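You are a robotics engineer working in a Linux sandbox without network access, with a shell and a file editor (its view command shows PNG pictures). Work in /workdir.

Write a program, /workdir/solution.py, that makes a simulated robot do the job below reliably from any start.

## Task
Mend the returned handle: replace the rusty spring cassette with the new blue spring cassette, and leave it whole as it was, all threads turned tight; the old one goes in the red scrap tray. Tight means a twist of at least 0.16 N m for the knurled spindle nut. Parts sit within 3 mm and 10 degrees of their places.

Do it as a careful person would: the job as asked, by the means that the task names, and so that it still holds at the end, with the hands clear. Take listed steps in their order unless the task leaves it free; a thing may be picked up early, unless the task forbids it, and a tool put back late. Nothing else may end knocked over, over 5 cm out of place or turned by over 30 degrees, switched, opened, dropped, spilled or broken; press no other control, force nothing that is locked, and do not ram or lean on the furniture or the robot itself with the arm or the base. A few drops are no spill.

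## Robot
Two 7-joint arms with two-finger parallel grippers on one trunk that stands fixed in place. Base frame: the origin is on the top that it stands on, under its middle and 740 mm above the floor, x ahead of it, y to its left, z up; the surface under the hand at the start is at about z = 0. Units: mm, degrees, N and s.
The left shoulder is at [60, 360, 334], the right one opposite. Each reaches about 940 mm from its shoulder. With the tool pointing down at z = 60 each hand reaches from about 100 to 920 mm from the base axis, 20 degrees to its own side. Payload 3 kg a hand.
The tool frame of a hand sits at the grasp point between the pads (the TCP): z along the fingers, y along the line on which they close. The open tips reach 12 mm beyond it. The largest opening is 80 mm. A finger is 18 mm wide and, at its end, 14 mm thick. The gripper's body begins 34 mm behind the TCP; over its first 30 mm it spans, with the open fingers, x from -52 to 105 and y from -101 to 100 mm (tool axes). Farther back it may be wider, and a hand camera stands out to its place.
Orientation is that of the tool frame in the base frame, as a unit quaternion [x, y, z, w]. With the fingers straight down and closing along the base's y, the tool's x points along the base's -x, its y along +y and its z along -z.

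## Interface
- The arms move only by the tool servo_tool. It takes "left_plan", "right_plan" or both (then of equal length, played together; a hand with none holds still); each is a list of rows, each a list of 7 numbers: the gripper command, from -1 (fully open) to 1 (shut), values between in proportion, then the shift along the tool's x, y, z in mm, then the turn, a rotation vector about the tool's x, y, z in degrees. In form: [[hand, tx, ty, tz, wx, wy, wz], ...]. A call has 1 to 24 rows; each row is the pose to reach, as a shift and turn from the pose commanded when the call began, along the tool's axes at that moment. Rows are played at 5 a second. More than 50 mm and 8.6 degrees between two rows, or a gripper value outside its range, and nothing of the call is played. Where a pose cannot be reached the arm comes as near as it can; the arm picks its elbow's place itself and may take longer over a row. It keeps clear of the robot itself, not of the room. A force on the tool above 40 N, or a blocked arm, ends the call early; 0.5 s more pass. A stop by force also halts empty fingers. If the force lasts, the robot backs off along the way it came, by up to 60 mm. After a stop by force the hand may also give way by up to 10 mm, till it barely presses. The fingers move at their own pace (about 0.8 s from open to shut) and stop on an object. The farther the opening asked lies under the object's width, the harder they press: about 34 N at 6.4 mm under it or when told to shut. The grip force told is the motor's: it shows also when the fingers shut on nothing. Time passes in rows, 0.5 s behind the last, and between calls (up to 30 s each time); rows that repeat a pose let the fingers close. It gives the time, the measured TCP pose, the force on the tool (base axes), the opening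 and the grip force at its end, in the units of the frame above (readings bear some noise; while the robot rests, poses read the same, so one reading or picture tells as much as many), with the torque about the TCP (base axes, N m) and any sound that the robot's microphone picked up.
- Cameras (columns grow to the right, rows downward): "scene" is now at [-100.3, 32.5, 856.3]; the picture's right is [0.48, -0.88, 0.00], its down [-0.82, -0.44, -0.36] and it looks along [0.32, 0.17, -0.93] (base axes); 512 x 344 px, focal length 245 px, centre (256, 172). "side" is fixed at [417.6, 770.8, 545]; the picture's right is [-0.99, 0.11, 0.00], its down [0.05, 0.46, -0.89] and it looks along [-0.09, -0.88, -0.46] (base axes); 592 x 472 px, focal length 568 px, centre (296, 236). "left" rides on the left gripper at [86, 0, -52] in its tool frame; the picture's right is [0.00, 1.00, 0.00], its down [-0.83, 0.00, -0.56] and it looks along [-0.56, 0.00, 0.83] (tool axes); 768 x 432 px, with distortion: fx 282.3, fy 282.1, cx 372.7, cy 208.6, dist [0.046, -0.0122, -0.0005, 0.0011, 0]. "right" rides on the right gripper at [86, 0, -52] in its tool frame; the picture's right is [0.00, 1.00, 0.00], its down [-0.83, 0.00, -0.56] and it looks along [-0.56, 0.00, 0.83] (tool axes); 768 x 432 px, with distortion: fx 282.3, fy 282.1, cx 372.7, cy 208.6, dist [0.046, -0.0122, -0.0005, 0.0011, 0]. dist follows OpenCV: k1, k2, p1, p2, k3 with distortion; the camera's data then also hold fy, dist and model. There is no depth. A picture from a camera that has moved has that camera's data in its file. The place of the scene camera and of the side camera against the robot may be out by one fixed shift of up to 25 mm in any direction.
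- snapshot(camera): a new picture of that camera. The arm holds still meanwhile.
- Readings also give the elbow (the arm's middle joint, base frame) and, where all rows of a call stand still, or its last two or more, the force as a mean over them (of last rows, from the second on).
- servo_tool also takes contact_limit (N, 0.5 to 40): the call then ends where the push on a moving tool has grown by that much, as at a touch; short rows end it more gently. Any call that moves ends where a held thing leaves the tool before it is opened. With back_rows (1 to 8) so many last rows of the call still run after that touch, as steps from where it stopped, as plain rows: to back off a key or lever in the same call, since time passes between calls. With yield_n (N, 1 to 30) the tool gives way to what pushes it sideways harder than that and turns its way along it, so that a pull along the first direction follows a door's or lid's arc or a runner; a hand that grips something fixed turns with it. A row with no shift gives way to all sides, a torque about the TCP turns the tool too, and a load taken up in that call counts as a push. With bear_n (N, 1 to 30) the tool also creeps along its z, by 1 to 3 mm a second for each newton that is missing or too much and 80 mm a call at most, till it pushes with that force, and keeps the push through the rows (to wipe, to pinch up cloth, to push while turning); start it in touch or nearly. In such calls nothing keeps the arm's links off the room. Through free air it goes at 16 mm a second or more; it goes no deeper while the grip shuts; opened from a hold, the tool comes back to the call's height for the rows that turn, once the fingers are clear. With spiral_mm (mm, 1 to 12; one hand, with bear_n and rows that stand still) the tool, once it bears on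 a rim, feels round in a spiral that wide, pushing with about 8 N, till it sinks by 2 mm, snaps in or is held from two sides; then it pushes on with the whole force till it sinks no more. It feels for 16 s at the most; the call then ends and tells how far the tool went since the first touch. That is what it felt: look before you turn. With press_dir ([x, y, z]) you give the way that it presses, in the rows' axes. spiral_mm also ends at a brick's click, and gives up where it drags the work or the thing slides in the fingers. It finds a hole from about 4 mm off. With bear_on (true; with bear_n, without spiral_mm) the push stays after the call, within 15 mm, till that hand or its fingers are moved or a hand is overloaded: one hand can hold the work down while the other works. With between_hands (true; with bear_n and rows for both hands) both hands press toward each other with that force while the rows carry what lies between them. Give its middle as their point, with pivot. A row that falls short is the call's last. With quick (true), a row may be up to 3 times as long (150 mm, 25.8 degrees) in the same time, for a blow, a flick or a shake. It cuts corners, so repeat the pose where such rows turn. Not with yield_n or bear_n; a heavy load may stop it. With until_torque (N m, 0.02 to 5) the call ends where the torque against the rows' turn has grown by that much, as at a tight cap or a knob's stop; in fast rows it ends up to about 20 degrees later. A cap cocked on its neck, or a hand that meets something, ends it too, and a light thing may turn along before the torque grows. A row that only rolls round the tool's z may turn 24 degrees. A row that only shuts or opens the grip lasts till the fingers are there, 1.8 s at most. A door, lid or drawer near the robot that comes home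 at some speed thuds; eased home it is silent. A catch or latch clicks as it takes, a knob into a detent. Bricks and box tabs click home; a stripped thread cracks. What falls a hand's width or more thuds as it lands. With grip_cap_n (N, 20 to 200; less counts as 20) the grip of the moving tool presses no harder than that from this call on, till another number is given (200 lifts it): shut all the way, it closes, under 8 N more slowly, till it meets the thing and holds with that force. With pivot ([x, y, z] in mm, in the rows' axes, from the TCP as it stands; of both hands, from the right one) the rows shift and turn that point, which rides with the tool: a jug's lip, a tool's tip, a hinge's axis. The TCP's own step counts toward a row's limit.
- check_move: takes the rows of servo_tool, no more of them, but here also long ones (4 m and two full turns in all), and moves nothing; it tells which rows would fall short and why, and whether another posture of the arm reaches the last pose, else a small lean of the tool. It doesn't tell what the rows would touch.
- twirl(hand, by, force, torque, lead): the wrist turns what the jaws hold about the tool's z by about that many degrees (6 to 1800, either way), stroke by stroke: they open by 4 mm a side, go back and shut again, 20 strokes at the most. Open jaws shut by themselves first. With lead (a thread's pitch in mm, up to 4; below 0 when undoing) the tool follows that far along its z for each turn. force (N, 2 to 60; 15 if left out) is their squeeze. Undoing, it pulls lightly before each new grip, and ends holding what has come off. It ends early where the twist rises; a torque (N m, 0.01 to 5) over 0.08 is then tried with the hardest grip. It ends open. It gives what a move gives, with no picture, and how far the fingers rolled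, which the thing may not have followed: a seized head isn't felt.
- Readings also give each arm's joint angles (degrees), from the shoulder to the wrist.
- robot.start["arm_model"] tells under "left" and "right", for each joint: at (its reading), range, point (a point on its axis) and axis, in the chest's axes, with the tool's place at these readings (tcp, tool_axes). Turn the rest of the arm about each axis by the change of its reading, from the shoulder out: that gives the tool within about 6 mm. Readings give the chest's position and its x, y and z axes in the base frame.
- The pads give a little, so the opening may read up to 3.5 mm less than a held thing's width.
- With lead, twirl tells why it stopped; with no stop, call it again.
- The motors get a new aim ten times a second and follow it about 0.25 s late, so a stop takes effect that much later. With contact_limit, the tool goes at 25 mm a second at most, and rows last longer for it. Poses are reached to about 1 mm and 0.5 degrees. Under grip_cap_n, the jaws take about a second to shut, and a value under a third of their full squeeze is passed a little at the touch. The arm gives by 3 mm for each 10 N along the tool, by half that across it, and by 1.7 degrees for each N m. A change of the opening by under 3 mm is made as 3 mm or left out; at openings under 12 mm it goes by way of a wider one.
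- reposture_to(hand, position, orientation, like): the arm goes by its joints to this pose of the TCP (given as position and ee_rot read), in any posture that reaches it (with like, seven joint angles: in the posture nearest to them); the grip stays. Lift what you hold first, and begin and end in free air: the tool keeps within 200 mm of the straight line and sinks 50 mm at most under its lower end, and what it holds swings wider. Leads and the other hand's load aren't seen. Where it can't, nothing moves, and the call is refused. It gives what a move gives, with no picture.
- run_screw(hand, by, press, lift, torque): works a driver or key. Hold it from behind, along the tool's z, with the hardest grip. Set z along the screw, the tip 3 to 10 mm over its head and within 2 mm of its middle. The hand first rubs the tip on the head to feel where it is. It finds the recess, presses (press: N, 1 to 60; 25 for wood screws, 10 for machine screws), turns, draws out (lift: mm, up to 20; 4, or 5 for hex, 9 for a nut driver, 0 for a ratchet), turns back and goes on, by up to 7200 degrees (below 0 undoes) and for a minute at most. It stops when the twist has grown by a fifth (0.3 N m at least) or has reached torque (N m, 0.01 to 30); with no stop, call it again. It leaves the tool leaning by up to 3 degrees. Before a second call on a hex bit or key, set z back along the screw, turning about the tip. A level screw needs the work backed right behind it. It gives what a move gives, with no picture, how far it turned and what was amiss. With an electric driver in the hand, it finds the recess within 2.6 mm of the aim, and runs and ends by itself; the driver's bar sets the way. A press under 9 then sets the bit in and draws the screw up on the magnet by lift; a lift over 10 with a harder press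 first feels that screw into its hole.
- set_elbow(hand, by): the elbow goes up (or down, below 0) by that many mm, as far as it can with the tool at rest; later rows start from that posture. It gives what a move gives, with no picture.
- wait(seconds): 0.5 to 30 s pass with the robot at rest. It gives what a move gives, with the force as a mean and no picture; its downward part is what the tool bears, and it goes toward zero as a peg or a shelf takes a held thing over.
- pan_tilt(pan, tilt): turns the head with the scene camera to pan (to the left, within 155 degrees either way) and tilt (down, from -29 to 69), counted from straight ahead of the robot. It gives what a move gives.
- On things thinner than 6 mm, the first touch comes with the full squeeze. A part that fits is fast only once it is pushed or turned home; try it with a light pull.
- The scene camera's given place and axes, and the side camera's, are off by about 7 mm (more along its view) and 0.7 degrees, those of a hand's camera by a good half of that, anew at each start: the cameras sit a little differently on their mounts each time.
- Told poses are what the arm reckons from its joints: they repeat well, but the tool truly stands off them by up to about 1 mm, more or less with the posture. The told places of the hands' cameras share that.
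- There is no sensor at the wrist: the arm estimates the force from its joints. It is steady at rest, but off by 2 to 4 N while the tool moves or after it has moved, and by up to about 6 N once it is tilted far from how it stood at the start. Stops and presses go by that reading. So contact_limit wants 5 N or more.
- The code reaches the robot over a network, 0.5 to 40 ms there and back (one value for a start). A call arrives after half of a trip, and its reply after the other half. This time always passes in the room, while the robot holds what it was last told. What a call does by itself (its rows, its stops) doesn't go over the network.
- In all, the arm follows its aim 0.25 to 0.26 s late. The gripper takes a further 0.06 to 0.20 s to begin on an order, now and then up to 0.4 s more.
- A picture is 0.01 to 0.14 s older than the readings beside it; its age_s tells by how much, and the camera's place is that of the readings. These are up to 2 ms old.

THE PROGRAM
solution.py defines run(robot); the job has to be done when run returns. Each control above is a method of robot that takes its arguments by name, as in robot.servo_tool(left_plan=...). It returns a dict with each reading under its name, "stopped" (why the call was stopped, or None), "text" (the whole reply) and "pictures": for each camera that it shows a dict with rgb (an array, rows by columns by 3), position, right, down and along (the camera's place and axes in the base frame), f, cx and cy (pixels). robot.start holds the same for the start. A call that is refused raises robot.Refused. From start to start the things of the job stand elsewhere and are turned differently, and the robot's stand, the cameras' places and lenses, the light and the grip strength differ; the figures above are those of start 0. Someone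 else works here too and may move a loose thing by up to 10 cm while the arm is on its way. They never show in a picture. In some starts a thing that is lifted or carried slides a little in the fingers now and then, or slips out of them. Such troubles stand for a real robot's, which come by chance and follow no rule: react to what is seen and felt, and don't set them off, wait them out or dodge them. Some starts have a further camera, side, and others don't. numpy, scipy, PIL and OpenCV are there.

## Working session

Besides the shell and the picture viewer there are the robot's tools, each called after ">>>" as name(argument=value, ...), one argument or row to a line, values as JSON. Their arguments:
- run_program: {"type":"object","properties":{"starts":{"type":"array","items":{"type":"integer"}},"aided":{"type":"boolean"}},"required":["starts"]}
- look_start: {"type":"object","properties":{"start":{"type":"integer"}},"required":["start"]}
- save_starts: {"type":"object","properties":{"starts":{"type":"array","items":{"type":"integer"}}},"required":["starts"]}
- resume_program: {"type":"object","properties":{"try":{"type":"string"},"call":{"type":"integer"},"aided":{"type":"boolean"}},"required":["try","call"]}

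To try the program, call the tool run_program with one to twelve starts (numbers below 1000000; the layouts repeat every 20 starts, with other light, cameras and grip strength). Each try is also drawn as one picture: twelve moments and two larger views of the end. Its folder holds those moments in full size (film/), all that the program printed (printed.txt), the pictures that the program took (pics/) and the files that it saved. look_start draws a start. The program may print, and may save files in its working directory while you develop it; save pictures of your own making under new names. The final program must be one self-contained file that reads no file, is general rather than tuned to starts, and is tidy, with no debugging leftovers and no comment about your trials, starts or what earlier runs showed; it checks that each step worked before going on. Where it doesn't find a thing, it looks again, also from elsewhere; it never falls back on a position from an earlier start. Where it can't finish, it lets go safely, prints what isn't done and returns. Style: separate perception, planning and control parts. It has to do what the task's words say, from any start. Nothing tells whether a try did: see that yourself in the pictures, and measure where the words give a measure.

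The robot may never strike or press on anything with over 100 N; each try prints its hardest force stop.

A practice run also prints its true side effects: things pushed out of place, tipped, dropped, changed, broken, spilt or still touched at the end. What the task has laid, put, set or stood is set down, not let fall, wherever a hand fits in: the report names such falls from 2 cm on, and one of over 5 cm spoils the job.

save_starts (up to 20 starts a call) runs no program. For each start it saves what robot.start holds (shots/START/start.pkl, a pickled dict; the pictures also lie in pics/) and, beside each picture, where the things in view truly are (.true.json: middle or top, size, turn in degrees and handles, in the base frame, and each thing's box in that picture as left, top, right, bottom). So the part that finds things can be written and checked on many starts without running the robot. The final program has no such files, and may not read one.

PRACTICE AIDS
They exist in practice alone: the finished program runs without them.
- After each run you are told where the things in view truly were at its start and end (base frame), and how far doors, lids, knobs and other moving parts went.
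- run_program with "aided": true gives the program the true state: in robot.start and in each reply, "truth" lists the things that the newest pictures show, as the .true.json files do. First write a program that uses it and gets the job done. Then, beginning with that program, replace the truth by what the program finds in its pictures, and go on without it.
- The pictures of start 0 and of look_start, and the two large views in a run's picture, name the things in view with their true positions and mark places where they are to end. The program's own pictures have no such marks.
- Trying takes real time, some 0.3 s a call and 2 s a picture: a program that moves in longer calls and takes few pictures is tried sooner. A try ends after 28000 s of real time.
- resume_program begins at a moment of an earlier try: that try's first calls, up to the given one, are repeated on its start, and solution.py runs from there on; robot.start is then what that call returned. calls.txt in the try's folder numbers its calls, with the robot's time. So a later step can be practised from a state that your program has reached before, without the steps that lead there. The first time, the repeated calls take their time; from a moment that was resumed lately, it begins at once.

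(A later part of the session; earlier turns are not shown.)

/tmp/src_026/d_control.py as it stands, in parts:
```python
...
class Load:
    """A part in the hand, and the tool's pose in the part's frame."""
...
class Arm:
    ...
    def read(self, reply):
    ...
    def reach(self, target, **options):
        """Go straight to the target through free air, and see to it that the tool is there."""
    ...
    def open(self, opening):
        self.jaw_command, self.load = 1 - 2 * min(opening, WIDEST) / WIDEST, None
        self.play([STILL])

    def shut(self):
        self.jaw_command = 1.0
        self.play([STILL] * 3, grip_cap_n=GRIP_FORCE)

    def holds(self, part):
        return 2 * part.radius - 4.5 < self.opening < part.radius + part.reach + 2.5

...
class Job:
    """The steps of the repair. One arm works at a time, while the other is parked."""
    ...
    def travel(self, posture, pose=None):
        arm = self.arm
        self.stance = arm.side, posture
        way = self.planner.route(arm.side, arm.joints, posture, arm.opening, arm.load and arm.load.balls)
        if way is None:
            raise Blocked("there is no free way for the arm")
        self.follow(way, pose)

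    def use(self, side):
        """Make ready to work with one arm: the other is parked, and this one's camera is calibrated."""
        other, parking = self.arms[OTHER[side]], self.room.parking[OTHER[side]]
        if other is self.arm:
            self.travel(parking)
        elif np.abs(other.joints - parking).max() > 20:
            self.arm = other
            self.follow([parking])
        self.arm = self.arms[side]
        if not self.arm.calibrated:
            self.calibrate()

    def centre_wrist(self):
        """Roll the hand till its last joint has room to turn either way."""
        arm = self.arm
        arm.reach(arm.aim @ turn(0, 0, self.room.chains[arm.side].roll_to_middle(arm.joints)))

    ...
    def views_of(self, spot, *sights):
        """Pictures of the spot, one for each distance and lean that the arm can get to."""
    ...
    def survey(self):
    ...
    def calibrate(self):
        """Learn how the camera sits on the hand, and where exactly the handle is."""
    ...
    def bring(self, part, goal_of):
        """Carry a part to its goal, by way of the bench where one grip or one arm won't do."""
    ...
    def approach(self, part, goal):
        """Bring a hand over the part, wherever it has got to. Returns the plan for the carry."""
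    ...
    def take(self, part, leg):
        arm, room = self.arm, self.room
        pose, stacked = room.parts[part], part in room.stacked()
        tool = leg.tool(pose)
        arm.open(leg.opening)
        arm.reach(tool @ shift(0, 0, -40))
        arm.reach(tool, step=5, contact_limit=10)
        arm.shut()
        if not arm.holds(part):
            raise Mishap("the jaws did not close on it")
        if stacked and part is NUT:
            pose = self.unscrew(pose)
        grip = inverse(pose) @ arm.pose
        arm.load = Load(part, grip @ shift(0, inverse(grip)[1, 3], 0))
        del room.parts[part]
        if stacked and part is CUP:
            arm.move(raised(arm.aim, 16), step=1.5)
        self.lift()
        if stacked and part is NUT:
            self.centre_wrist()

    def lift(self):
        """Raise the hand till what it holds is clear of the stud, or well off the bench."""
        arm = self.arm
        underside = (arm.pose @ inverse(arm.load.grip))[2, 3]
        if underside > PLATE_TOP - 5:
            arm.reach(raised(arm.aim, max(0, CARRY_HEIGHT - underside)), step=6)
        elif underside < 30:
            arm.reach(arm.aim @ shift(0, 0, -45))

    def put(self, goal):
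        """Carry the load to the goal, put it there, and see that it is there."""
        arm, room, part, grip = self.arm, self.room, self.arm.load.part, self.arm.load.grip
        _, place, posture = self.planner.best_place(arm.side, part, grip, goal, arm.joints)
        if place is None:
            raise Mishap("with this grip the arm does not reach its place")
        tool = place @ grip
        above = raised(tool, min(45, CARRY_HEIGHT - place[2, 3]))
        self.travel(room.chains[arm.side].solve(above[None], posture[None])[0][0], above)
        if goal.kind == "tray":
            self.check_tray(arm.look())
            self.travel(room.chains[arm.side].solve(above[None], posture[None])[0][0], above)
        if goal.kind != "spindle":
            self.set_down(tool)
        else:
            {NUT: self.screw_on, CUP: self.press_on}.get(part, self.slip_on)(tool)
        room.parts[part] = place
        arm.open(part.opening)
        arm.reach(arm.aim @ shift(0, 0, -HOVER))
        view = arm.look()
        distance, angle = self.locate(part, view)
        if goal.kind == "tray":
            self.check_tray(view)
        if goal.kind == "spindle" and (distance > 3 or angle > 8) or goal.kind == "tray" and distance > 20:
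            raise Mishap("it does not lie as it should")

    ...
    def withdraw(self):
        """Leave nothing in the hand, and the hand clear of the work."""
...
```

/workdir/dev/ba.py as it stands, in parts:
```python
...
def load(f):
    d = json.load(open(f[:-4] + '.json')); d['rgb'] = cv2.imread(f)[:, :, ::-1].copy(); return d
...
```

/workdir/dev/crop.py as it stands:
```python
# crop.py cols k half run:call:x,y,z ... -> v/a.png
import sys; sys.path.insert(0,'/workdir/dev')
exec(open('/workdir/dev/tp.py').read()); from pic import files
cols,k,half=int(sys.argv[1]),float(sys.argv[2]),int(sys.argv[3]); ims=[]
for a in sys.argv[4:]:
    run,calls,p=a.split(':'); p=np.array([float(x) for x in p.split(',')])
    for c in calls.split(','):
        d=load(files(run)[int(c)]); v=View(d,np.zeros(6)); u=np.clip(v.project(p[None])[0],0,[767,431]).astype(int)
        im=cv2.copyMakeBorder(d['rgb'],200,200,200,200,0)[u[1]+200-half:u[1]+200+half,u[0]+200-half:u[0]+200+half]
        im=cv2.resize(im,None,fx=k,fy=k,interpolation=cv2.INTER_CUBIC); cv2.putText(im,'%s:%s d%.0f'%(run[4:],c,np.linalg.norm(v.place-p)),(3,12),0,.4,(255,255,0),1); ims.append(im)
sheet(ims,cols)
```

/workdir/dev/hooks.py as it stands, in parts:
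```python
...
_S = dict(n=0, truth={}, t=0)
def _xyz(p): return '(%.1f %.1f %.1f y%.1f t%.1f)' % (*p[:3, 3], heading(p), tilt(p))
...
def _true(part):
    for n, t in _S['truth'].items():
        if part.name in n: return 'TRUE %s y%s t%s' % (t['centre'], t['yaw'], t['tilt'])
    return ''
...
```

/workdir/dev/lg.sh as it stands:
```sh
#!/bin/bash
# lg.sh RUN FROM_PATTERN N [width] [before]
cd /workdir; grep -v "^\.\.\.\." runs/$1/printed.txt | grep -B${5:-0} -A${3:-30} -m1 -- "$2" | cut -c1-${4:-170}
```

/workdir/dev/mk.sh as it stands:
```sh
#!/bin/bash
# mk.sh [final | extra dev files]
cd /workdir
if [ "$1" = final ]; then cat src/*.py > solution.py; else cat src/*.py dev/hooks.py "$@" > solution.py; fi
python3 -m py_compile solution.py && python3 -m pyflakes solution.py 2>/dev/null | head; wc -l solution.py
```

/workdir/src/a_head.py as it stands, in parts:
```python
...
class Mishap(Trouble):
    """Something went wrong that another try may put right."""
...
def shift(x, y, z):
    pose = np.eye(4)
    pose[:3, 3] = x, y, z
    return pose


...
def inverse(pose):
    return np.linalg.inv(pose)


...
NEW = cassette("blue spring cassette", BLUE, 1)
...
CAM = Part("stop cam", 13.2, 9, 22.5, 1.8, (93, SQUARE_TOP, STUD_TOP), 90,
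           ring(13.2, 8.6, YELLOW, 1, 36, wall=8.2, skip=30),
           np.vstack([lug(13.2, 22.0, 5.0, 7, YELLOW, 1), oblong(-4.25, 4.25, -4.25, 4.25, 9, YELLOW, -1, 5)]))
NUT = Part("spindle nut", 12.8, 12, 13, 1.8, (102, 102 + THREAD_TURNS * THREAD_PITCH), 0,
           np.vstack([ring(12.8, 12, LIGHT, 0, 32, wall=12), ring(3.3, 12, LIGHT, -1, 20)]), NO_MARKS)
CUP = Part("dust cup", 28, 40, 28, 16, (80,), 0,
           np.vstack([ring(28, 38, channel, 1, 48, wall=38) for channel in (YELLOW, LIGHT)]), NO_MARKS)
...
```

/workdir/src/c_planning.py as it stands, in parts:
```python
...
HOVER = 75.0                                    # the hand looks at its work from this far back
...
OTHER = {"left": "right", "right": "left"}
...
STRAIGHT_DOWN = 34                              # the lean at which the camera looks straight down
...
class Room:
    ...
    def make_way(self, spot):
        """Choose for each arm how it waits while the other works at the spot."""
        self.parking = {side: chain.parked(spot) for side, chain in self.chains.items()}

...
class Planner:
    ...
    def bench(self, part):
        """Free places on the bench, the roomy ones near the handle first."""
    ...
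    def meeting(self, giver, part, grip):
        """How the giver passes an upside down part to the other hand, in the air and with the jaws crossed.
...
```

View /workdir/v/a.png

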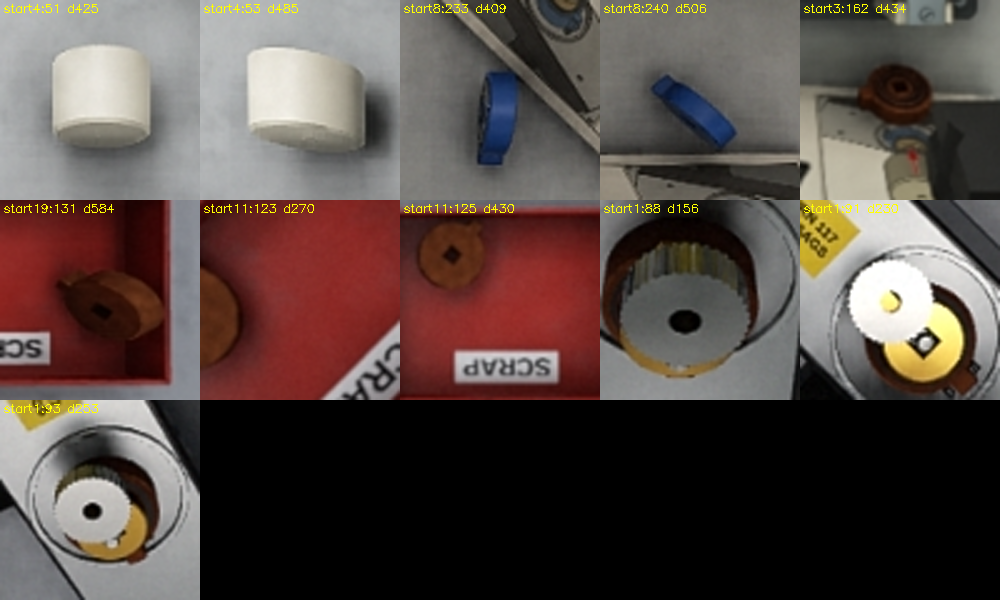

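```bash
cd /workdir; ls shots/1 shots/1/pics; python3 -c "
import json
d=json.load(open('shots/1/pics/000_scene.true.json'))
for t in (d if isinstance(d,list) else d['things']): print(t)
" | cut -c1-400; cat dev/t4.py; sed -n 1,60p runs/026_start13/printed.txt | cut -c1-200
```

```text
shots/1:
pics
start.pkl

shots/1/pics:
000_left.json
000_left.png
000_left.true.json
000_right.json
000_right.png
000_right.true.json
000_scene.json
000_scene.png
000_scene.true.json
000_side.json
000_side.png
000_side.true.json
{'name': 'blue spring cassette', 'centre': [358.0, -275.0, 7.0], 'size': [43.0, 38.0, 13.0], 'yaw': -49.0, 'tilt': 0, 'foot_top_z': [0.0, 13.0], 'box': [308, 159, 317, 166]}
{'name': 'dust cup', 'centre': [300.0, -20.0, 100.0], 'size': [56.0, 56.0, 40.0], 'yaw': -90.0, 'tilt': 0, 'foot_top_z': [80.0, 120.0], 'box': [257, 157, 270, 172]}
{'name': 'red scrap tray', 'top': [290.0, 260.0, 4.0], 'size': [142.0, 102.0], 'yaw': -90.0}
{'name': 'returns carton', 'centre': [620.0, 410.0, 65.0], 'size': [260.0, 160.0, 130.0], 'yaw': -88.0, 'tilt': 0, 'foot_top_z': [0.0, 130.0], 'box': [149, 94, 208, 134]}
{'name': 'handle leaflet', 'centre': [539.0, 37.0, 133.0], 'size': [420.0, 193.0, 265.0], 'yaw': -80.0, 'tilt': 0, 'foot_top_z': [0.0, 265.0], 'box': [199, 81, 295, 154]}
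{'name': 'foam block', 'centre': [870.0, 340.0, 130.0], 'corners': [[836.0, 379.0, 131.0], [836.0, 301.0, 130.0], [904.0, 301.0, 131.0], [904.0, 380.0, 131.0]], 'top_z': 150.0, 'box': [191, 71, 206, 76]}
{'name': 'test bin', 'centre': [620.0, -500.0, 38.0], 'size': [110.0, 170.0, 75.0], 'yaw': -93.0, 'tilt': 0, 'foot_top_z': [0.0, 75.0], 'box': [335, 101, 366, 134]}
{'name': 'red scrap tray', 'centre': [290.0, 260.0, 13.0], 'size': [150.0, 110.0, 26.0], 'yaw': -90.0, 'tilt': 0, 'foot_top_z': [0.0, 26.0], 'box': [188, 163, 222, 186]}
exec(open('/workdir/dev/tp.py').read())
def truth(k):
    T={}
    for f in glob.glob('shots/%d/pics/*.true.json'%k):
        for t in json.load(open(f))['things']: T[t['name']]=t
    return T
def room_of(k):
    st = pickle.load(open('shots/%d/start.pkl'%k,'rb')); room=Room(chains_of(st)); T=truth(k)
    c=T['dust cup']['centre']; room.handle=frame((c[0],c[1],0)); room.tray=frame((*(T['red scrap tray'].get('top') or T['red scrap tray']['centre'])[:2],0))
    L=T['handle leaflet']; room.leaflet=frame((*L['centre'][:2],0),L['yaw']+90)@shift(-96.5,0,0)
    B=T['blue spring cassette']; room.parts[NEW]=frame((*B['centre'][:2],0),B['yaw'])@shift(-2.5,0,0)
    for p in (OLD,CAM,NUT,CUP): room.parts[p]=raised(room.handle,p.seat)@turn(0,0,p.lug_way)
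    return st,room
def desc(T): return '(%.0f,%.0f,%.0f y%.0f l%.0f)'%(*T[:3,3],wrap(heading(T)+180),tilt(T))
if __name__=='__main__':
  for k in map(int,sys.argv[1:]):
    st,room=room_of(k); P=Planner(room); t=time.time(); fit=P.fitter(); print('==',k,fit,xyz(room.handle),'leaf',xyz(room.leaflet), 'new',xyz(room.parts[NEW]))
    for part,goal in [(CUP,P.bench),(NUT,P.plate),(CAM,P.plate),(OLD,P.tray),(NEW,P.spindle),(CAM,P.spindle),(NUT,P.spindle),(CUP,P.spindle)]:
        g=goal(part)
        for n in range(3):
            t=time.time(); room.make_way(room.parts[part][:3,3]); leg=P.next_leg(part,g,fit)
            if leg is None: print('   NONE',part.name); break
            src=leg.tool(room.parts[part]); c,q=P.stances(leg.side,src[None],leg.opening,part)
            c2,place,q2=P.best_place(leg.side,part,leg.grip,leg.goal,q[0]); room.parts.pop(part)
            way=P.route(leg.side,q[0],q2,part.opening); room.parts[part]=place
            if part in (NEW,OLD,CUP) or leg.cost>1 or way is None: print('   %-5s %-5s %.1f'%(part.name[:5],leg.side,leg.cost),desc(src),round(leg.aside),'->',desc(place@leg.grip),q[0].round(),q2.round(),'hops',way and len(way),'%.1fs'%(time.time()-t))
            if leg.goal is g: break
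   #1 2s l repos  (513.9 85.4 423.2 y0.1 t1.0) q[26,-6,5,112,0,74,32] f[1,0,1] op79.9/0  dq 3
   #2 3s l repos  (393.0 156.8 388.1 y0.1 t0.3) q[30,-30,1,140,1,70,31] f[2,0,1] op79.9/0  dq 2
   #3 6s l repos  (502.0 321.6 389.7 y14.5 t11.3) q[32,-23,-28,132,1,68,20] f[-1,-1,2] op79.9/0  dq 2
   #4 7s l repos  (521.8 552.4 362.0 y31.4 t14.5) q[34,-16,-58,123,1,67,9] f[0,0,1] op79.9/0  dq 3
   #5 10s l repos  (412.8 785.8 355.4 y49.7 t9.9) q[40,-10,-90,115,0,65,0] f[2,2,1] op79.9/0  dq 0
   #6 10s r repos  (449.3 -392.8 388.1 y-0.3 t0.0) q[-4,-30,0,140,0,70,-4] f[0,-1,0] op79.9/0  dq 0
   #7 12s r repos  (332.0 -59.6 339.4 y0.2 t34.1) q[33,-8,4,126,20,90,32] f[0,0,0] op79.9/0  dq 2
   #8 look right 
  find_handle (301.2 -119.4 0.0 y0.1 t0.0)
  find_tray (289.2 163.8 0.0 y-0.0 t0.0)
   #9 14s r repos  (402.7 -119.5 391.5 y0.3 t10.1) q[29,-20,3,129,7,79,30] f[0,-1,1] op79.9/0  dq 2
   #10 look right 
  find_leaflet (489.2 -140.0 0.0 y-5.9 t0.0)
  find blue spri 520 (127.3 -136.7 0.0 y-5.5 t0.0) share 0.77 TRUE [133.0, -135.0, 7.0] y-4.0 t0
   #11 20s r repos  (519.7 -308.4 396.1 y-14.4 t12.7) q[31,-16,-26,124,5,75,19] f[-1,0,0] op79.9/0  dq 2
   #12 22s r repos  (532.3 -551.2 375.3 y-31.6 t13.7) q[34,-12,-57,120,4,70,9] f[0,0,1] op79.9/0  dq 3
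   #13 24s r repos  (413.1 -785.6 355.6 y-50.0 t10.2) q[39,-10,-89,115,0,65,0] f[-1,1,0] op79.9/0  dq 1
   #14 27s l repos  (366.2 720.0 377.3 y48.0 t13.9) q[-6,-20,-44,128,0,67,0] f[1,1,1] op79.9/0  dq 1
   #15 29s l repos  (310.9 659.5 388.1 y49.5 t0.1) q[-50,-30,0,140,0,70,0] f[2,1,1] op79.9/0  dq 0
   #16 31s l repos  (482.9 471.0 328.3 y-21.4 t13.4) q[-7,-19,-3,140,-17,59,-23] f[0,2,2] op79.9/0  dq 0
   #17 33s l repos  (493.6 166.2 264.2 y-96.3 t24.1) q[35,-8,-5,141,-34,48,-45] f[1,2,2] op79.9/0  dq 2
   #18 35s l repos  (266.5 -89.7 191.5 y179.9 t29.9) q[78,2,-8,141,-50,37,-69] f[2,3,2] op79.9/0  dq 2
   #19 look left 
   #20 38s l repos  (276.9 -87.4 178.1 y-66.7 t14.9) q[85,6,-18,137,-21,38,18] f[1,0,2] op79.9/0  dq 7
   #21 40s l repos  (289.2 -102.0 182.0 y45.2 t0.2) q[108,10,-44,134,12,39,100] f[0,1,0] op79.9/0  dq 3
   #22 look left 
   #23 42s l repos  (289.5 -84.9 174.1 y-7.1 t1.4) q[82,7,-20,136,6,38,51] f[0,0,2] op79.9/0  dq 3
   #24 44s l repos  (292.4 -74.2 181.5 y-60.1 t0.4) q[68,4,-6,138,1,38,1] f[0,0,0] op79.9/0  dq 6
   #25 look left 
   #26 48s l repos  (318.2 -84.8 181.9 y-165.1 t0.2) q[58,7,2,134,0,38,-105] f[2,0,1] op79.9/0  dq 2
   #27 look left 
   #28 51s l repos  (300.9 -106.4 181.5 y89.8 t0.0) q[21,12,42,132,-12,40,-199] f[1,2,1] op79.9/0  dq 0
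   #29 look left 
  calibrate 5 [-1.89 -0.56  5.04 -0.13  0.21  0.  ] (301.2 -119.4 0.0 y0.1 t0.0) -> (300.1 -120.7 0.0 y-0.1 t0.0) share 0.81
Done: find the handle, the tray and the new cassette
  leg dust cup ('left', '(300.1 -120.7 108.0 y-0.1 t0.0)', 'aside 0', 'direct', 'cost 2.2') 0.5s
   #30 59s l repos  (300.6 -120.5 183.1 y-0.3 t0.1) q[60,10,4,129,-1,40,64] f[2,0,1] op79.9/0  dq 3
   #31 look left 
  spindle dust cup (300.1 -120.7 80.0 y-0.1 t0.0) dz 0.0 share 0.69 TRUE [300.0, -120.0, 100.0] y-90.0 t0
   #32 60s l servo1  (300.6 -120.4 183.1 y-0.3 t0.1) f[1,0,2] op75.9/0  
   #33 61s l servo2  (300.4 -120.7 147.6 y-0.3 t0.1) f[1,2,2] op75.9/0  
   #34 64s l servo9 contac=10 (300.6 -120.8 108.3 y-0.3 t0.1) f[1,-1,2] op75.9/0  
   #35 66s l servo3 grip_c=40 (300.2 -119.9 107.9 y-0.3 t0.2) f[1,0,3] op55.8/35  
   #36 68s l servo11  (300.7 -120.7 124.2 y-0.3 t0.2) f[0,1,0] op55.8/35 heard: pop 
   #37 70s l servo5  (300.3 -120.6 153.0 y-0.3 t0.3) f[0,1,2] op56.1/35  
   #38 74s l servo13  (340.3 -360.9 132.8 y-60.4 t0.3) f[1,1,1] op75.9/0 heard: thud 
DROP dust cup at (342.2 -333.2 126.4 y-50.3 t0.1) rel [  42. -213.]
The dust cup: forced drop. Trying again.
   #39 75s l servo1  (340.6 -360.3 132.3 y-60.3 t0.2) f[1,0,1] op75.9/0  
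   #40 77s l repos  (376.6 -339.5 189.1 y30.1 t33.8) q[52,52,11,65,27,68,77] f[1,-1,0] op75.9/0  dq 1
   #41 look left 
  find dust cup 520 (342.8 -332.2 0.0 y0.0 t0.0) share 1.00 TRUE [343.0, -331.0, 20.0] y-139.0 t0
LANDED dust cup (array([  43., -210.,   20.]), 'tilt', 0) found (array([  43., -212.,    0.]), 0)
  leg dust cup ('left', '(342.8 -332.2 28.0 y105.0 t0.0)', 'aside 0', 'direct', 'cost 1.4') 2.6s
   #42 88s l repos  (343.2 -332.1 103.3 y105.1 t0.2) q[66,52,3,74,-3,55,-186] f[-1,1,1] op75.9/0  dq 3
   #43 look left 
  find dust cup 12 (342.7 -331.3 0.0 y0.0 t0.0) share 0.70 TRUE [343.0, -331.0, 20.0] y-139.0 t0
   #44 89s l servo1  (343.3 -332.0 103.2 y105.2 t0.2) f[-1,0,1] op75.9/0  
   #45 90s l servo2  (343.3 -331.3 68.9 y105.1 t0.2) f[0,1,3] op75.9/0  
   #46 92s l servo9 contac=10 (342.7 -331.3 27.7 y105.2 t0.2) f[1,0,2] op75.9/0  
```

```bash
cd /workdir; python3 - <<'E'
import re
p='src/d_control.py'; s=open(p).read()
old=s[s.index('    def use(self, side):'):s.index('    def centre_wrist')]
new='''    def use(self, side):
        """Make ready to work with one arm: the other is parked, and this one's camera is calibrated."""
        self.park(self.arms[OTHER[side]])
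        self.arm = self.arms[side]
        if not self.arm.calibrated:
            self.calibrate()

    def park(self, arm):
        self.arm, parking = arm, self.room.parking[arm.side]
        if np.abs(arm.joints - parking).max() > 20:
            self.travel(parking)

'''
s=s.replace(old,new)
s=s.replace('''    def put(self, goal):''','''    def turn_over(self):
        """Pass the load, which is upside down, to the other hand."""
        giver, taker = self.arm, self.arms[OTHER[self.arm.side]]
        part = giver.load.part
        grip, stances = self.planner.meeting(giver.side, part, giver.load.grip)
        try:
            for self.arm in (giver, taker):
                tool, posture = stances[self.arm.side]
                self.travel(posture, tool @ shift(0, 0, -HOVER))
            giver.reach(stances[giver.side][0])
            taker.open(part.opening)
            self.close_on(part, giver.pose @ inverse(giver.load.grip) @ part.flip @ grip)
            giver.open(part.opening)
            taker.load = Load(part, grip)
        finally:
            holder, free = (taker, giver) if taker.load else (giver, taker)
            free.open(part.opening)
            free.reach(free.aim @ shift(0, 0, -HOVER))
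            self.park(free)
            self.arm = holder

    def put(self, goal):''')
s=s.replace('''        arm.open(leg.opening)
        arm.reach(tool @ shift(0, 0, -40))
        arm.reach(tool, step=5, contact_limit=10)
        arm.shut()
        if not arm.holds(part):
            raise Mishap("the jaws did not close on it")
''','''        arm.open(leg.opening)
        self.close_on(part, tool)
''')
s=s.replace('''    def lift(self):''','''    def close_on(self, part, tool):
        """Bring the open jaws round the part and shut them."""
        arm = self.arm
        arm.reach(tool @ shift(0, 0, -40))
        arm.reach(tool, step=5, contact_limit=10)
        arm.shut()
        if not arm.holds(part):
            raise Mishap("the jaws did not close on it")

    def lift(self):''')
open(p,'w').write(s)
E
cat > dev/e12.py <<'E'

# ---- dev: flip experiment ----
def _exp(robot):
    job = Job(robot); plan = job.planner
    job.survey()
    def views(part):
        for v in job.views_of(job.room.parts[part][:3, 3], (170, STRAIGHT_DOWN), (150, 0), (130, -20)):
            print('VIEW', part.name, _S['n'], _xyz(job.room.parts[part]), _true(part))
    for part in (CUP, NUT, CAM, NEW):
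        try:
            if part is not NEW: job.bring(part, plan.bench)
            views(part)
            goal = plan.bench(part)
            job.room.make_way(job.room.parts[part][:3, 3])
            global LEANS
            keep, LEANS = LEANS, (0,)
            leg = job.approach(part, goal); LEANS = keep
            job.take(part, leg)
            print('TURN', part.name)
            job.turn_over()
            try: job.put(plan.bench(part))
            except Mishap as m: print('put', m)
            views(part)
        except Mishap as m:
            print('MISHAP', m); break
    job.withdraw()
_run = _exp
E
dev/mk.sh dev/e12.py
```

```text
1595 solution.py
```

>>> run_program(
  starts=[1],
  aided=true,
)

```text
start 1: the program ran to its end; ended at 680 s after 330 calls; force stops 0; side effects: none; picture: runs/027_start1/film.png
truly, at the start (base frame, mm): blue spring cassette middle [358.0, -275.0, 7.0], turned -49.0 degrees; dust cup middle [300.0, -20.0, 100.0], turned -90.0 degrees; red scrap tray top [290.0, 260.0, 4.0], turned -90.0 degrees; returns carton middle [620.0, 410.0, 65.0], turned -88.0 degrees; handle leaflet middle [539.0, 37.0, 133.0], turned -80.0 degrees; foam block middle [870.0, 340.0, 130.0]; test bin middle [620.0, -500.0, 38.0], turned -93.0 degrees; red scrap tray middle [290.0, 260.0, 13.0], turned -90.0 degrees
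truly, at the end (base frame, mm): 
0.0 -240.0 0.0 y-60.0 t0.0) 
   #321 667s r repos  (422.2 -238.3 150.0 y15.1 t0.1) q[19,-7,-1,160,0,28,4] f[1,1,-2] op57.0/0  dq 1
   #322 668s r repos  (421.2 -231.9 154.6 y37.7 t11.8) q[5,-9,15,162,32,24,-46] f[0,0,-2] op57.0/0  dq 1
   #323 670s r repos  (416.6 -245.4 150.2 y59.9 t20.3) q[-9,-11,32,164,64,20,-97] f[0,1,-2] op57.0/0  dq 3
   #324 672s r repos  (416.8 -246.0 56.7 y60.1 t20.2) q[-6,15,29,152,100,5,-138] f[2,1,0] op57.0/0  dq 3
   #325 look right 
VIEW blue spring cassette 325 (420.0 -240.0 0.0 y-60.0 t0.0) 
   #326 673s r servo1  (416.7 -245.8 56.8 y60.1 t20.2) f[2,1,0] op57.0/0  
   #327 674s r servo4  (403.9 -268.5 127.4 y60.1 t20.2) f[2,2,-1] op57.0/0  
   #328 676s r repos  (529.4 -351.1 230.8 y26.1 t29.7) q[6,-8,-9,148,48,33,-71] f[0,1,-1] op57.0/0  dq 1
   #329 678s r repos  (546.6 -550.3 312.8 y-8.5 t26.2) q[22,-9,-48,132,25,49,-36] f[2,2,-1] op57.0/0  dq 2
   #330 680s r repos  (413.1 -786.3 354.9 y-49.9 t10.1) q[40,-10,-90,115,0,65,0] f[1,2,0] op57.0/0  dq 0
....................................................................................................................................................................................................................................................................................................................................................................................................................................................................................................................................................................................................................................................................................................................................................................................................................................................................................................................................................................................................................................................................................................................................................................................................................................................................................................................................................................................................................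........................................................................................................................................
```

```bash
cd /workdir; grep -n -E "^VIEW|^TURN|MISHAP|^put|REFUSED|Traceback" runs/027_start1/printed.txt | cut -c1-150; dev/lg.sh 027_start1 "TURN spindle" 40 190
```

```text
54:VIEW dust cup 44 (140.3 -79.3 0.0 y0.0 t0.0) TRUE [141.0, -80.0, 20.0] y-90.0 t0
60:VIEW dust cup 49 (140.3 -79.3 0.0 y0.0 t0.0) TRUE [141.0, -80.0, 20.0] y-90.0 t0
65:VIEW dust cup 53 (140.3 -79.3 0.0 y0.0 t0.0) TRUE [141.0, -80.0, 20.0] y-90.0 t0
77:TURN dust cup
108:VIEW dust cup 91 (139.7 40.0 0.0 y60.0 t0.0) 
113:VIEW dust cup 95 (139.7 40.0 0.0 y60.0 t0.0) 
118:VIEW dust cup 99 (139.7 40.0 0.0 y60.0 t0.0) 
154:VIEW spindle nut 131 (138.9 -159.8 0.0 y180.0 t0.0) 
160:VIEW spindle nut 136 (138.9 -159.8 0.0 y180.0 t0.0) 
165:VIEW spindle nut 140 (138.9 -159.8 0.0 y180.0 t0.0) 
176:TURN spindle nut
209:VIEW spindle nut 179 (141.1 159.5 0.0 y90.0 t0.0) 
215:VIEW spindle nut 184 (141.1 159.5 0.0 y90.0 t0.0) 
218:VIEW spindle nut 186 (141.1 159.5 0.0 y90.0 t0.0) 
247:VIEW stop cam 211 (139.9 -159.1 0.0 y60.1 t0.0) 
253:VIEW stop cam 216 (139.9 -159.1 0.0 y60.1 t0.0) 
258:VIEW stop cam 220 (139.9 -159.1 0.0 y60.1 t0.0) 
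269:TURN stop cam
301:VIEW stop cam 258 (415.9 317.6 0.0 y55.0 t0.0) 
306:VIEW stop cam 262 (415.9 317.6 0.0 y55.0 t0.0) 
309:VIEW stop cam 264 (415.9 317.6 0.0 y55.0 t0.0) 
315:VIEW blue spring cassette 269 (356.9 -273.0 0.0 y-48.9 t0.0) 
320:VIEW blue spring cassette 273 (356.9 -273.0 0.0 y-48.9 t0.0) 
338:TURN blue spring cassette
365:put it is not seen where it should be
370:VIEW blue spring cassette 316 (420.0 -240.0 0.0 y-60.0 t0.0) 
375:VIEW blue spring cassette 320 (420.0 -240.0 0.0 y-60.0 t0.0) 
381:VIEW blue spring cassette 325 (420.0 -240.0 0.0 y-60.0 t0.0) 
TURN spindle nut
   #149 420s l repos  (137.5 -159.0 149.9 y-134.8 t0.1) q[76,13,6,132,-2,35,-52] f[2,0,1] op25.1/41  dq 1
   #150 422s l repos  (253.2 -59.0 204.2 y-69.4 t23.0) q[61,-1,-2,140,31,48,-33] f[1,1,0] op25.1/40  dq 2
   #151 423s l repos  (318.3 6.2 289.4 y-19.0 t53.8) q[41,-14,-4,148,64,62,-14] f[1,2,-1] op25.1/40  dq 1
   #152 425s l repos  (400.6 89.5 419.9 y-0.4 t89.7) q[24,-27,-10,156,96,76,5] f[1,2,-1] op25.1/40  dq 0
   #153 427s r repos  (526.4 -495.6 322.7 y-13.8 t46.1) q[51,-16,-78,128,32,68,-28] f[0,-1,0] op76.4/0  dq 1
   #154 428s r repos  (499.0 -243.9 394.9 y2.2 t73.6) q[40,-23,-45,142,64,70,-56] f[0,0,0] op76.4/0  dq 1
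   #155 430s r repos  (399.9 -76.5 420.1 y-0.2 t89.8) q[26,-27,-9,155,98,74,-86] f[1,1,1] op76.4/0  dq 0
   #156 431s l servo4  (400.0 13.4 420.0 y-0.4 t89.8) f[2,2,-1] op25.1/39  
   #157 432s r servo1  (400.2 -76.8 420.1 y-0.1 t89.9) f[1,0,1] op45.2/0  
   #158 433s r servo2  (400.0 -41.3 420.2 y0.4 t89.6) f[0,0,-1] op45.2/0  
   #159 436s r servo8 contac=10 (399.7 -1.7 419.6 y0.4 t89.6) f[0,0,-1] op45.2/0  
   #160 437s r servo3 grip_c=40 (399.8 -2.0 419.7 y0.3 t89.8) f[0,0,-1] op25.1/40  
   #161 438s l servo1  (400.1 13.9 419.9 y-0.5 t89.8) f[2,2,0] op46.0/0  
   #162 439s l servo1  (400.1 13.9 419.9 y-0.5 t89.8) f[2,2,0] op46.0/0  
   #163 440s l servo4  (399.5 89.2 419.9 y-0.5 t89.8) f[2,1,1] op46.0/0  
   #164 442s l repos  (495.7 257.3 398.7 y18.0 t71.7) q[28,-21,-35,142,65,73,3] f[1,2,0] op46.0/0  dq 1
   #165 443s l repos  (520.3 507.7 351.8 y37.0 t44.5) q[32,-15,-61,129,34,69,1] f[2,2,0] op46.0/0  dq 2
   #166 445s l repos  (411.9 787.2 355.3 y49.9 t10.2) q[40,-10,-91,115,0,65,0] f[2,1,0] op46.0/0  dq 1
   #167 447s r repos  (297.5 60.7 292.1 y58.4 t55.6) q[46,-10,0,144,72,57,-77] f[1,0,1] op25.1/40  dq 1
   #168 449s r repos  (226.6 96.6 205.1 y99.4 t24.9) q[53,2,11,138,36,45,-65] f[2,-1,0] op25.1/40  dq 12
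   #169 450s r repos  (140.3 160.4 150.3 y134.8 t0.2) q[79,13,2,132,0,35,-53] f[1,1,1] op25.1/40  dq 2
   #170 451s r repos  (140.2 159.6 58.9 y134.8 t0.1) q[78,25,2,131,-2,24,-52] f[1,1,1] op25.1/40  dq 3
   #171 455s r servo16 contac=6 (140.5 160.1 14.6 y134.9 t0.1) f[1,0,0] op25.1/40 row16 TOUCH 
   #172 456s r servo1  (140.5 160.1 14.6 y134.9 t0.1) f[1,0,0] op46.0/0  
   #173 458s r servo4  (139.8 159.5 90.1 y134.8 t0.1) f[1,1,-1] op46.0/0  
   #174 look right 
  find spindle n 12 (141.1 159.5 0.0 y90.0 t0.0) share 0.67 
   #175 459s r repos  (228.7 160.2 150.3 y134.9 t0.2) q[68,16,4,128,-1,37,-62] f[0,2,-1] op46.0/0  dq 0
   #176 460s r repos  (231.6 151.5 151.0 y169.0 t22.0) q[85,13,-12,134,-38,28,-64] f[1,0,0] op46.0/0  dq 3
   #177 462s r repos  (194.3 138.6 149.7 y-149.8 t34.1) q[104,11,-29,140,-74,20,-65] f[2,0,0] op46.0/0  dq 5
   #178 463s r repos  (104.2 138.8 79.0 y-150.0 t34.2) q[112,21,-25,137,-77,21,-47] f[3,0,0] op46.0/0  dq 4
   #179 look right 
VIEW spindle nut 179 (141.1 159.5 0.0 y90.0 t0.0) 
   #180 464s r repos  (194.6 138.5 150.4 y-150.0 t33.8) q[103,11,-28,140,-73,20,-66] f[0,3,-1] op46.0/0  dq 2
   #181 466s r repos  (233.9 152.6 152.6 y130.3 t22.3) q[87,13,-13,134,-38,28,-26] f[-1,1,0] op46.0/0  dq 2
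   #182 468s r repos  (232.2 160.9 150.3 y59.8 t0.1) q[72,16,0,128,0,37,12] f[2,1,2] op46.0/0  dq 2
   #183 469s r repos  (142.4 161.3 72.3 y60.1 t0.1) q[78,23,3,131,-2,26,23] f[1,0,0] op46.0/0  dq 3
   #184 look right 
VIEW spindle nut 184 (141.1 159.5 0.0 y90.0 t0.0) 
   #185 470s r repos  (137.9 153.4 57.2 y60.0 t20.1) q[104,27,-22,142,-15,-6,41] f[1,2,-1] op46.0/0  dq 6
```

View /workdir/runs/027_start1/film.png

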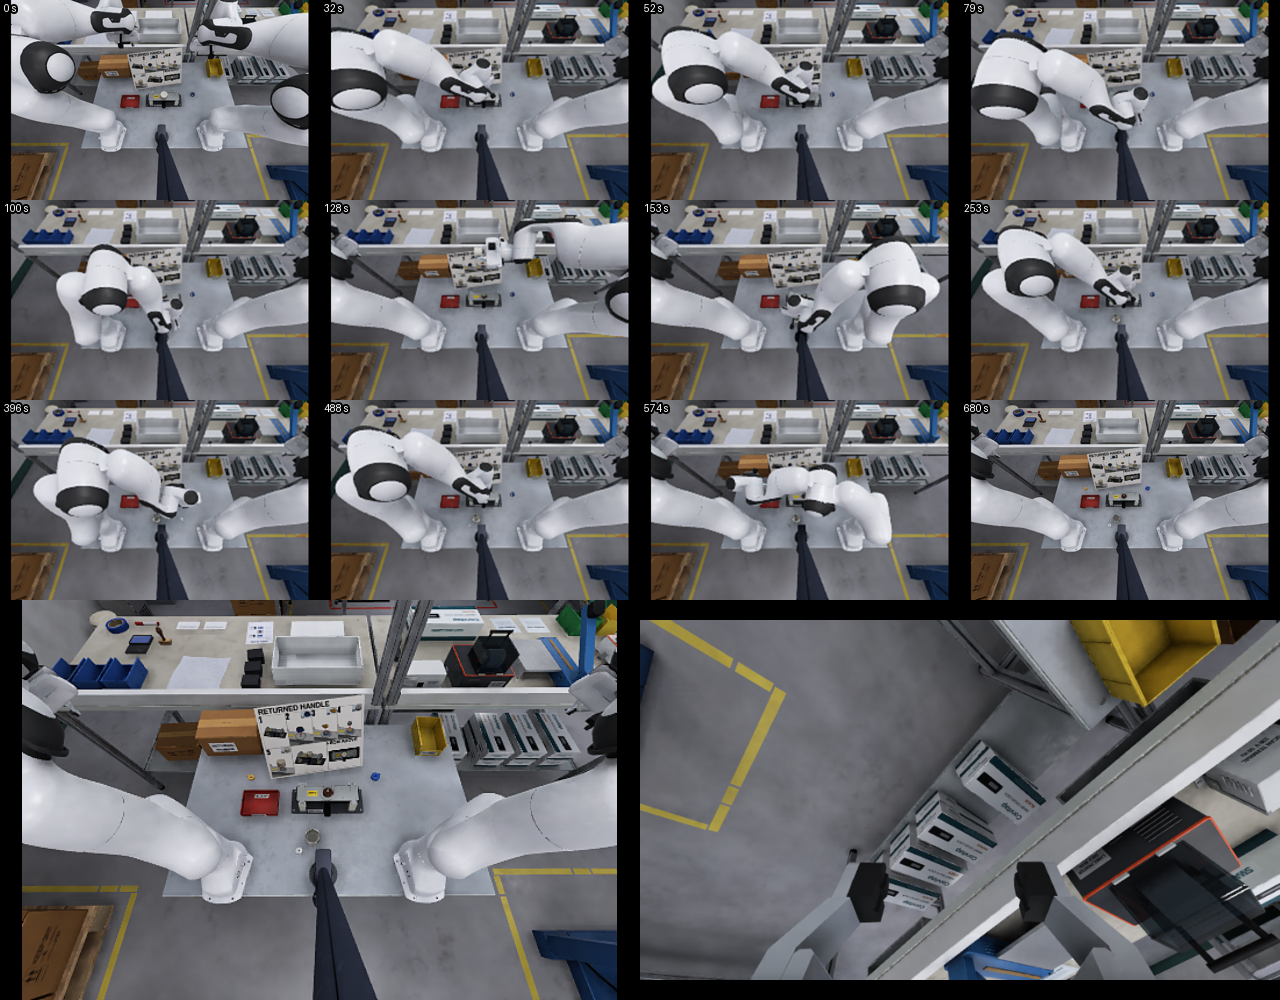

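```bash
cd /workdir; python3 dev/crop.py 6 2.2 48 027_start1:131,136,140:139,-160,8 027_start1:179,184,186:140,160,8 027_start1:211,216,220:140,-159,5 027_start1:258,262,264:416,318,5 027_start1:269,273:357,-273,7 027_start1:316,320,325:420,-240,7; cp v/a.png v/b.png;  python3 dev/crop.py 3 2 90 027_start1:44,49,53:140,-80,20 027_start1:91,95,99:140,40,20
```

```text
(no output)
```

View /workdir/v/b.png

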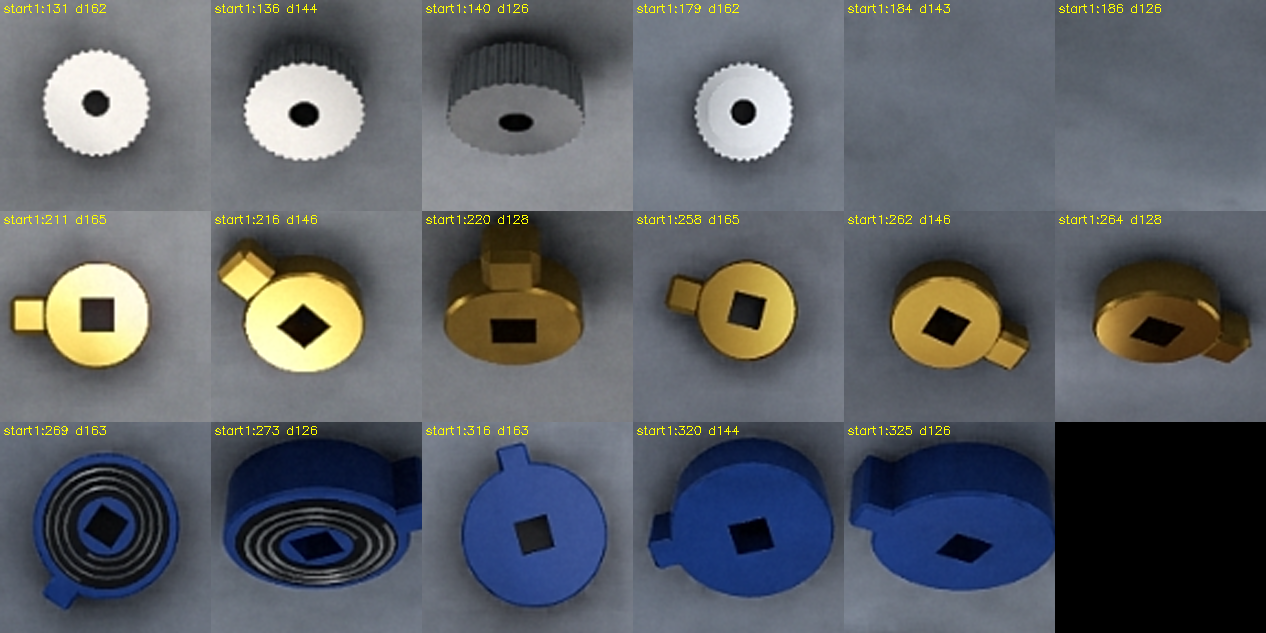

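View /workdir/v/a.png

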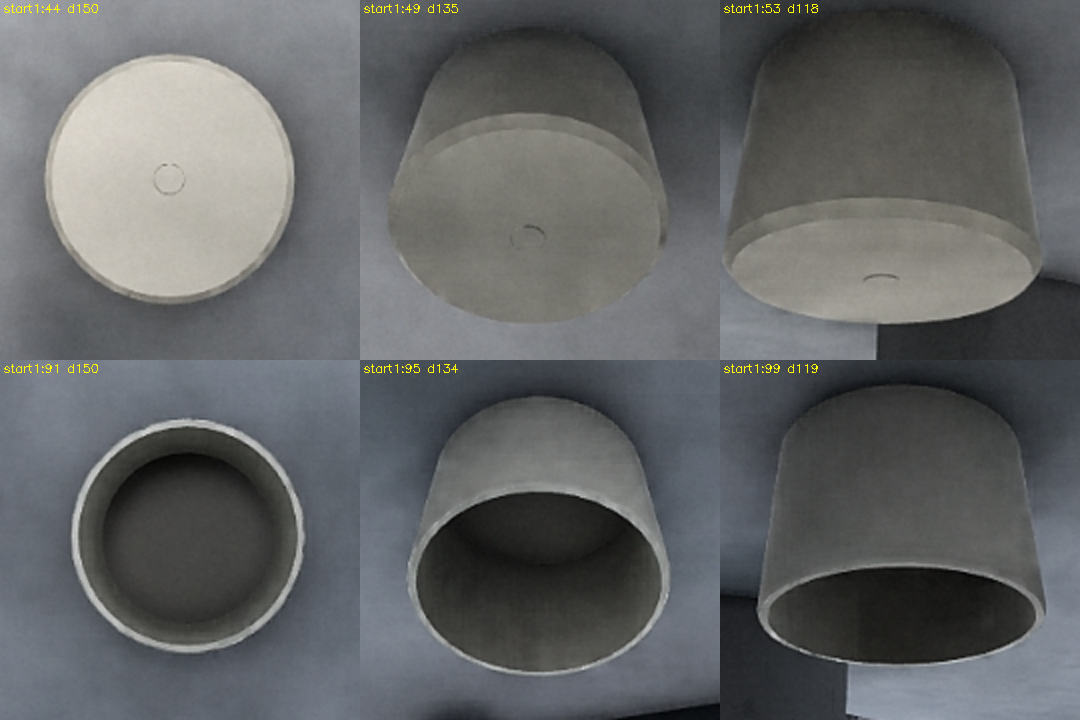

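```bash
cd /workdir; for r in 026_start11 026_start13 026_start3 026_start8 026_start19; do echo $r; grep -B1 "find spindle n" runs/$r/printed.txt | grep -v "^--" | cut -c1-120 | paste - - | sed 's/  */ /g' | cut -c1-210; done; python3 dev/crop.py 6 3 34 026_start13:71,73,83:299,-53,88 027_start1:174:140,160,8  027_start1:127:139,-160,8
```

```text
026_start11
 #64 look left {'knur': ([300.0, 37.0, 86.0], -157.0, 180)}	 find spindle n 520 (503.9 -195.4 0.0 y0.0 t0.0) share 0.52 TRUE [300.0, 37.0, 86.0] y-157.0 t180
 find spindle n 520 (327.5 244.2 4.0 y0.0 t0.0) share 0.60 TRUE [300.0, 37.0, 86.0] y-157.0 t180	 find spindle n 520 (258.8 -129.7 8.0 y0.0 t0.0) share 0.46 TRUE [300.0, 37.0, 86.0] y-157.0 t180
 find spindle n 520 (301.5 37.9 80.0 y0.0 t0.0) share 1.00 TRUE [300.0, 37.0, 86.0] y-157.0 t180	 #67 look left {'knur': ([300.0, 37.0, 86.0], -157.0, 180)}
 find spindle n 12 (301.2 37.3 80.0 y0.0 t0.0) share 0.77 TRUE [300.0, 37.0, 86.0] y-157.0 t180	 #77 look left 
 find spindle n 12 (301.5 33.3 80.0 y-0.3 t0.0) share 0.73 	
026_start13
 #71 look left {'knur': ([299.0, -53.0, 86.0], -156.0, 180)}	 find spindle n 520 (151.4 -126.5 0.0 y0.0 t0.0) share 0.56 TRUE [299.0, -53.0, 86.0] y-156.0 t180
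 find spindle n 520 (327.0 143.1 4.0 y0.0 t0.0) share 0.60 TRUE [299.0, -53.0, 86.0] y-156.0 t180	 find spindle n 520 (250.8 -35.0 8.0 y0.0 t0.0) share 0.56 TRUE [299.0, -53.0, 86.0] y-156.0 t180
 find spindle n 520 (300.0 -53.3 80.0 y0.0 t0.0) share 0.85 TRUE [299.0, -53.0, 86.0] y-156.0 t180	 #73 look left {'knur': ([299.0, -53.0, 86.0], -156.0, 180)}
 find spindle n 12 (299.6 -53.6 80.0 y0.0 t0.0) share 0.71 TRUE [299.0, -53.0, 86.0] y-156.0 t180	 #83 look left {'knur': ([300.0, -66.0, 86.0], -156.0, 180)}
 find spindle n 12 (300.2 -67.1 80.0 y-0.1 t0.0) share 0.56 TRUE [300.0, -66.0, 86.0] y-156.0 t180	
026_start3
 #71 look left 	 find spindle n 520 (503.9 -370.8 0.0 y0.0 t0.0) share 0.63 TRUE [300.0, -70.0, 114.0] y166.0 t0
 find spindle n 520 (327.0 192.5 4.0 y0.0 t0.0) share 0.63 TRUE [300.0, -70.0, 114.0] y166.0 t0	 find spindle n 520 (259.6 63.8 8.0 y0.0 t0.0) share 0.46 TRUE [300.0, -70.0, 114.0] y166.0 t0
 find spindle n 520 (308.6 -56.2 80.0 y0.0 t0.0) share 0.48 TRUE [300.0, -70.0, 114.0] y166.0 t0	 #89 look left {'knur': ([300.0, -15.0, 86.0], 154.0, 180)}
 find spindle n 520 (508.4 -375.8 0.0 y0.0 t0.0) share 0.37 TRUE [300.0, -15.0, 86.0] y154.0 t180	 find spindle n 520 (326.6 193.1 4.0 y0.0 t0.0) share 0.52 TRUE [300.0, -15.0, 86.0] y154.0 t180
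 find spindle n 520 (251.1 15.1 8.0 y0.0 t0.0) share 0.54 TRUE [300.0, -15.0, 86.0] y154.0 t180	 find spindle n 520 (300.4 -15.1 80.0 y0.0 t0.0) share 1.00 TRUE [300.0, -15.0, 86.0] y154.0 t180
 #92 look left {'knur': ([300.0, -15.0, 86.0], 154.0, 180)}	 find spindle n 12 (300.2 -15.5 80.0 y0.0 t0.0) share 0.58 TRUE [300.0, -15.0, 86.0] y154.0 t180
 #102 look left {'knur': ([300.0, -16.0, 86.0], 154.0, 180)}	 find spindle n 12 (301.0 -15.9 80.0 y-0.1 t0.0) share 0.62 TRUE [300.0, -16.0, 86.0] y154.0 t180
026_start8
 #87 look left 	 find spindle n 520 (-195.6 -32.1 0.0 y0.0 t0.0) share 0.50 TRUE [254.0, -19.0, 86.0] y177.0 t0
 find spindle n 520 (275.9 192.7 4.0 y0.0 t0.0) share 0.63 TRUE [254.0, -19.0, 86.0] y177.0 t0	 find spindle n 520 (208.6 -182.7 8.0 y0.0 t0.0) share 0.44 TRUE [254.0, -19.0, 86.0] y177.0 t0
 find spindle n 520 (254.5 -19.5 80.0 y0.0 t0.0) share 1.00 TRUE [254.0, -19.0, 86.0] y177.0 t0	 #90 look left 
 find spindle n 12 (254.3 -19.6 80.0 y0.0 t0.0) share 0.73 TRUE [254.0, -19.0, 86.0] y177.0 t0	 #100 look left 
 find spindle n 12 (250.2 -16.1 80.0 y0.1 t0.0) share 0.83 TRUE [250.0, -15.0, 86.0] y177.0 t0	
026_start19
 #64 look right 	 find spindle n 520 (496.8 -278.9 0.0 y0.0 t0.0) share 0.48 TRUE [299.0, 84.0, 86.0] y-170.0 t0
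 find spindle n 520 (336.2 -81.7 8.0 y0.0 t0.0) share 0.48 TRUE [299.0, 84.0, 86.0] y-170.0 t0	 find spindle n 520 (295.8 82.6 80.0 y0.0 t0.0) share 1.00 TRUE [299.0, 84.0, 86.0] y-170.0 t0
 #67 look right 	 find spindle n 12 (299.5 83.8 80.0 y0.0 t0.0) share 0.77 TRUE [299.0, 84.0, 86.0] y-170.0 t0
 #69 look right 	 find spindle n 12 (299.9 84.7 80.0 y0.0 t0.0) share 0.79 TRUE [299.0, 84.0, 86.0] y-170.0 t0
 #79 look right 	 find spindle n 12 (300.6 83.3 80.0 y-0.2 t0.0) share 0.81 TRUE [300.0, 83.0, 86.0] y-169.0 t0Traceback (most recent call last):
  File "/workdir/dev/crop.py", line 8, in <module>
    d=load(files(run)[int(c)]); v=View(d,np.zeros(6)); u=np.clip(v.project(p[None])[0],0,[767,431]).astype(int)
           ~~~~~~~~~~^^^^^^^^
KeyError: 127
```

```bash
cd /workdir; python3 dev/crop.py 6 3 34 026_start13:71,73,83:299,-59,88 026_start11:64,67,77:300,36,88 026_start3:89,92,102:300,-15,88 027_start1:174:140,160,8  026_start8:87,90,100:252,-17,88 026_start19:64,67,79:299,84,88
```

```text
(no output)
```

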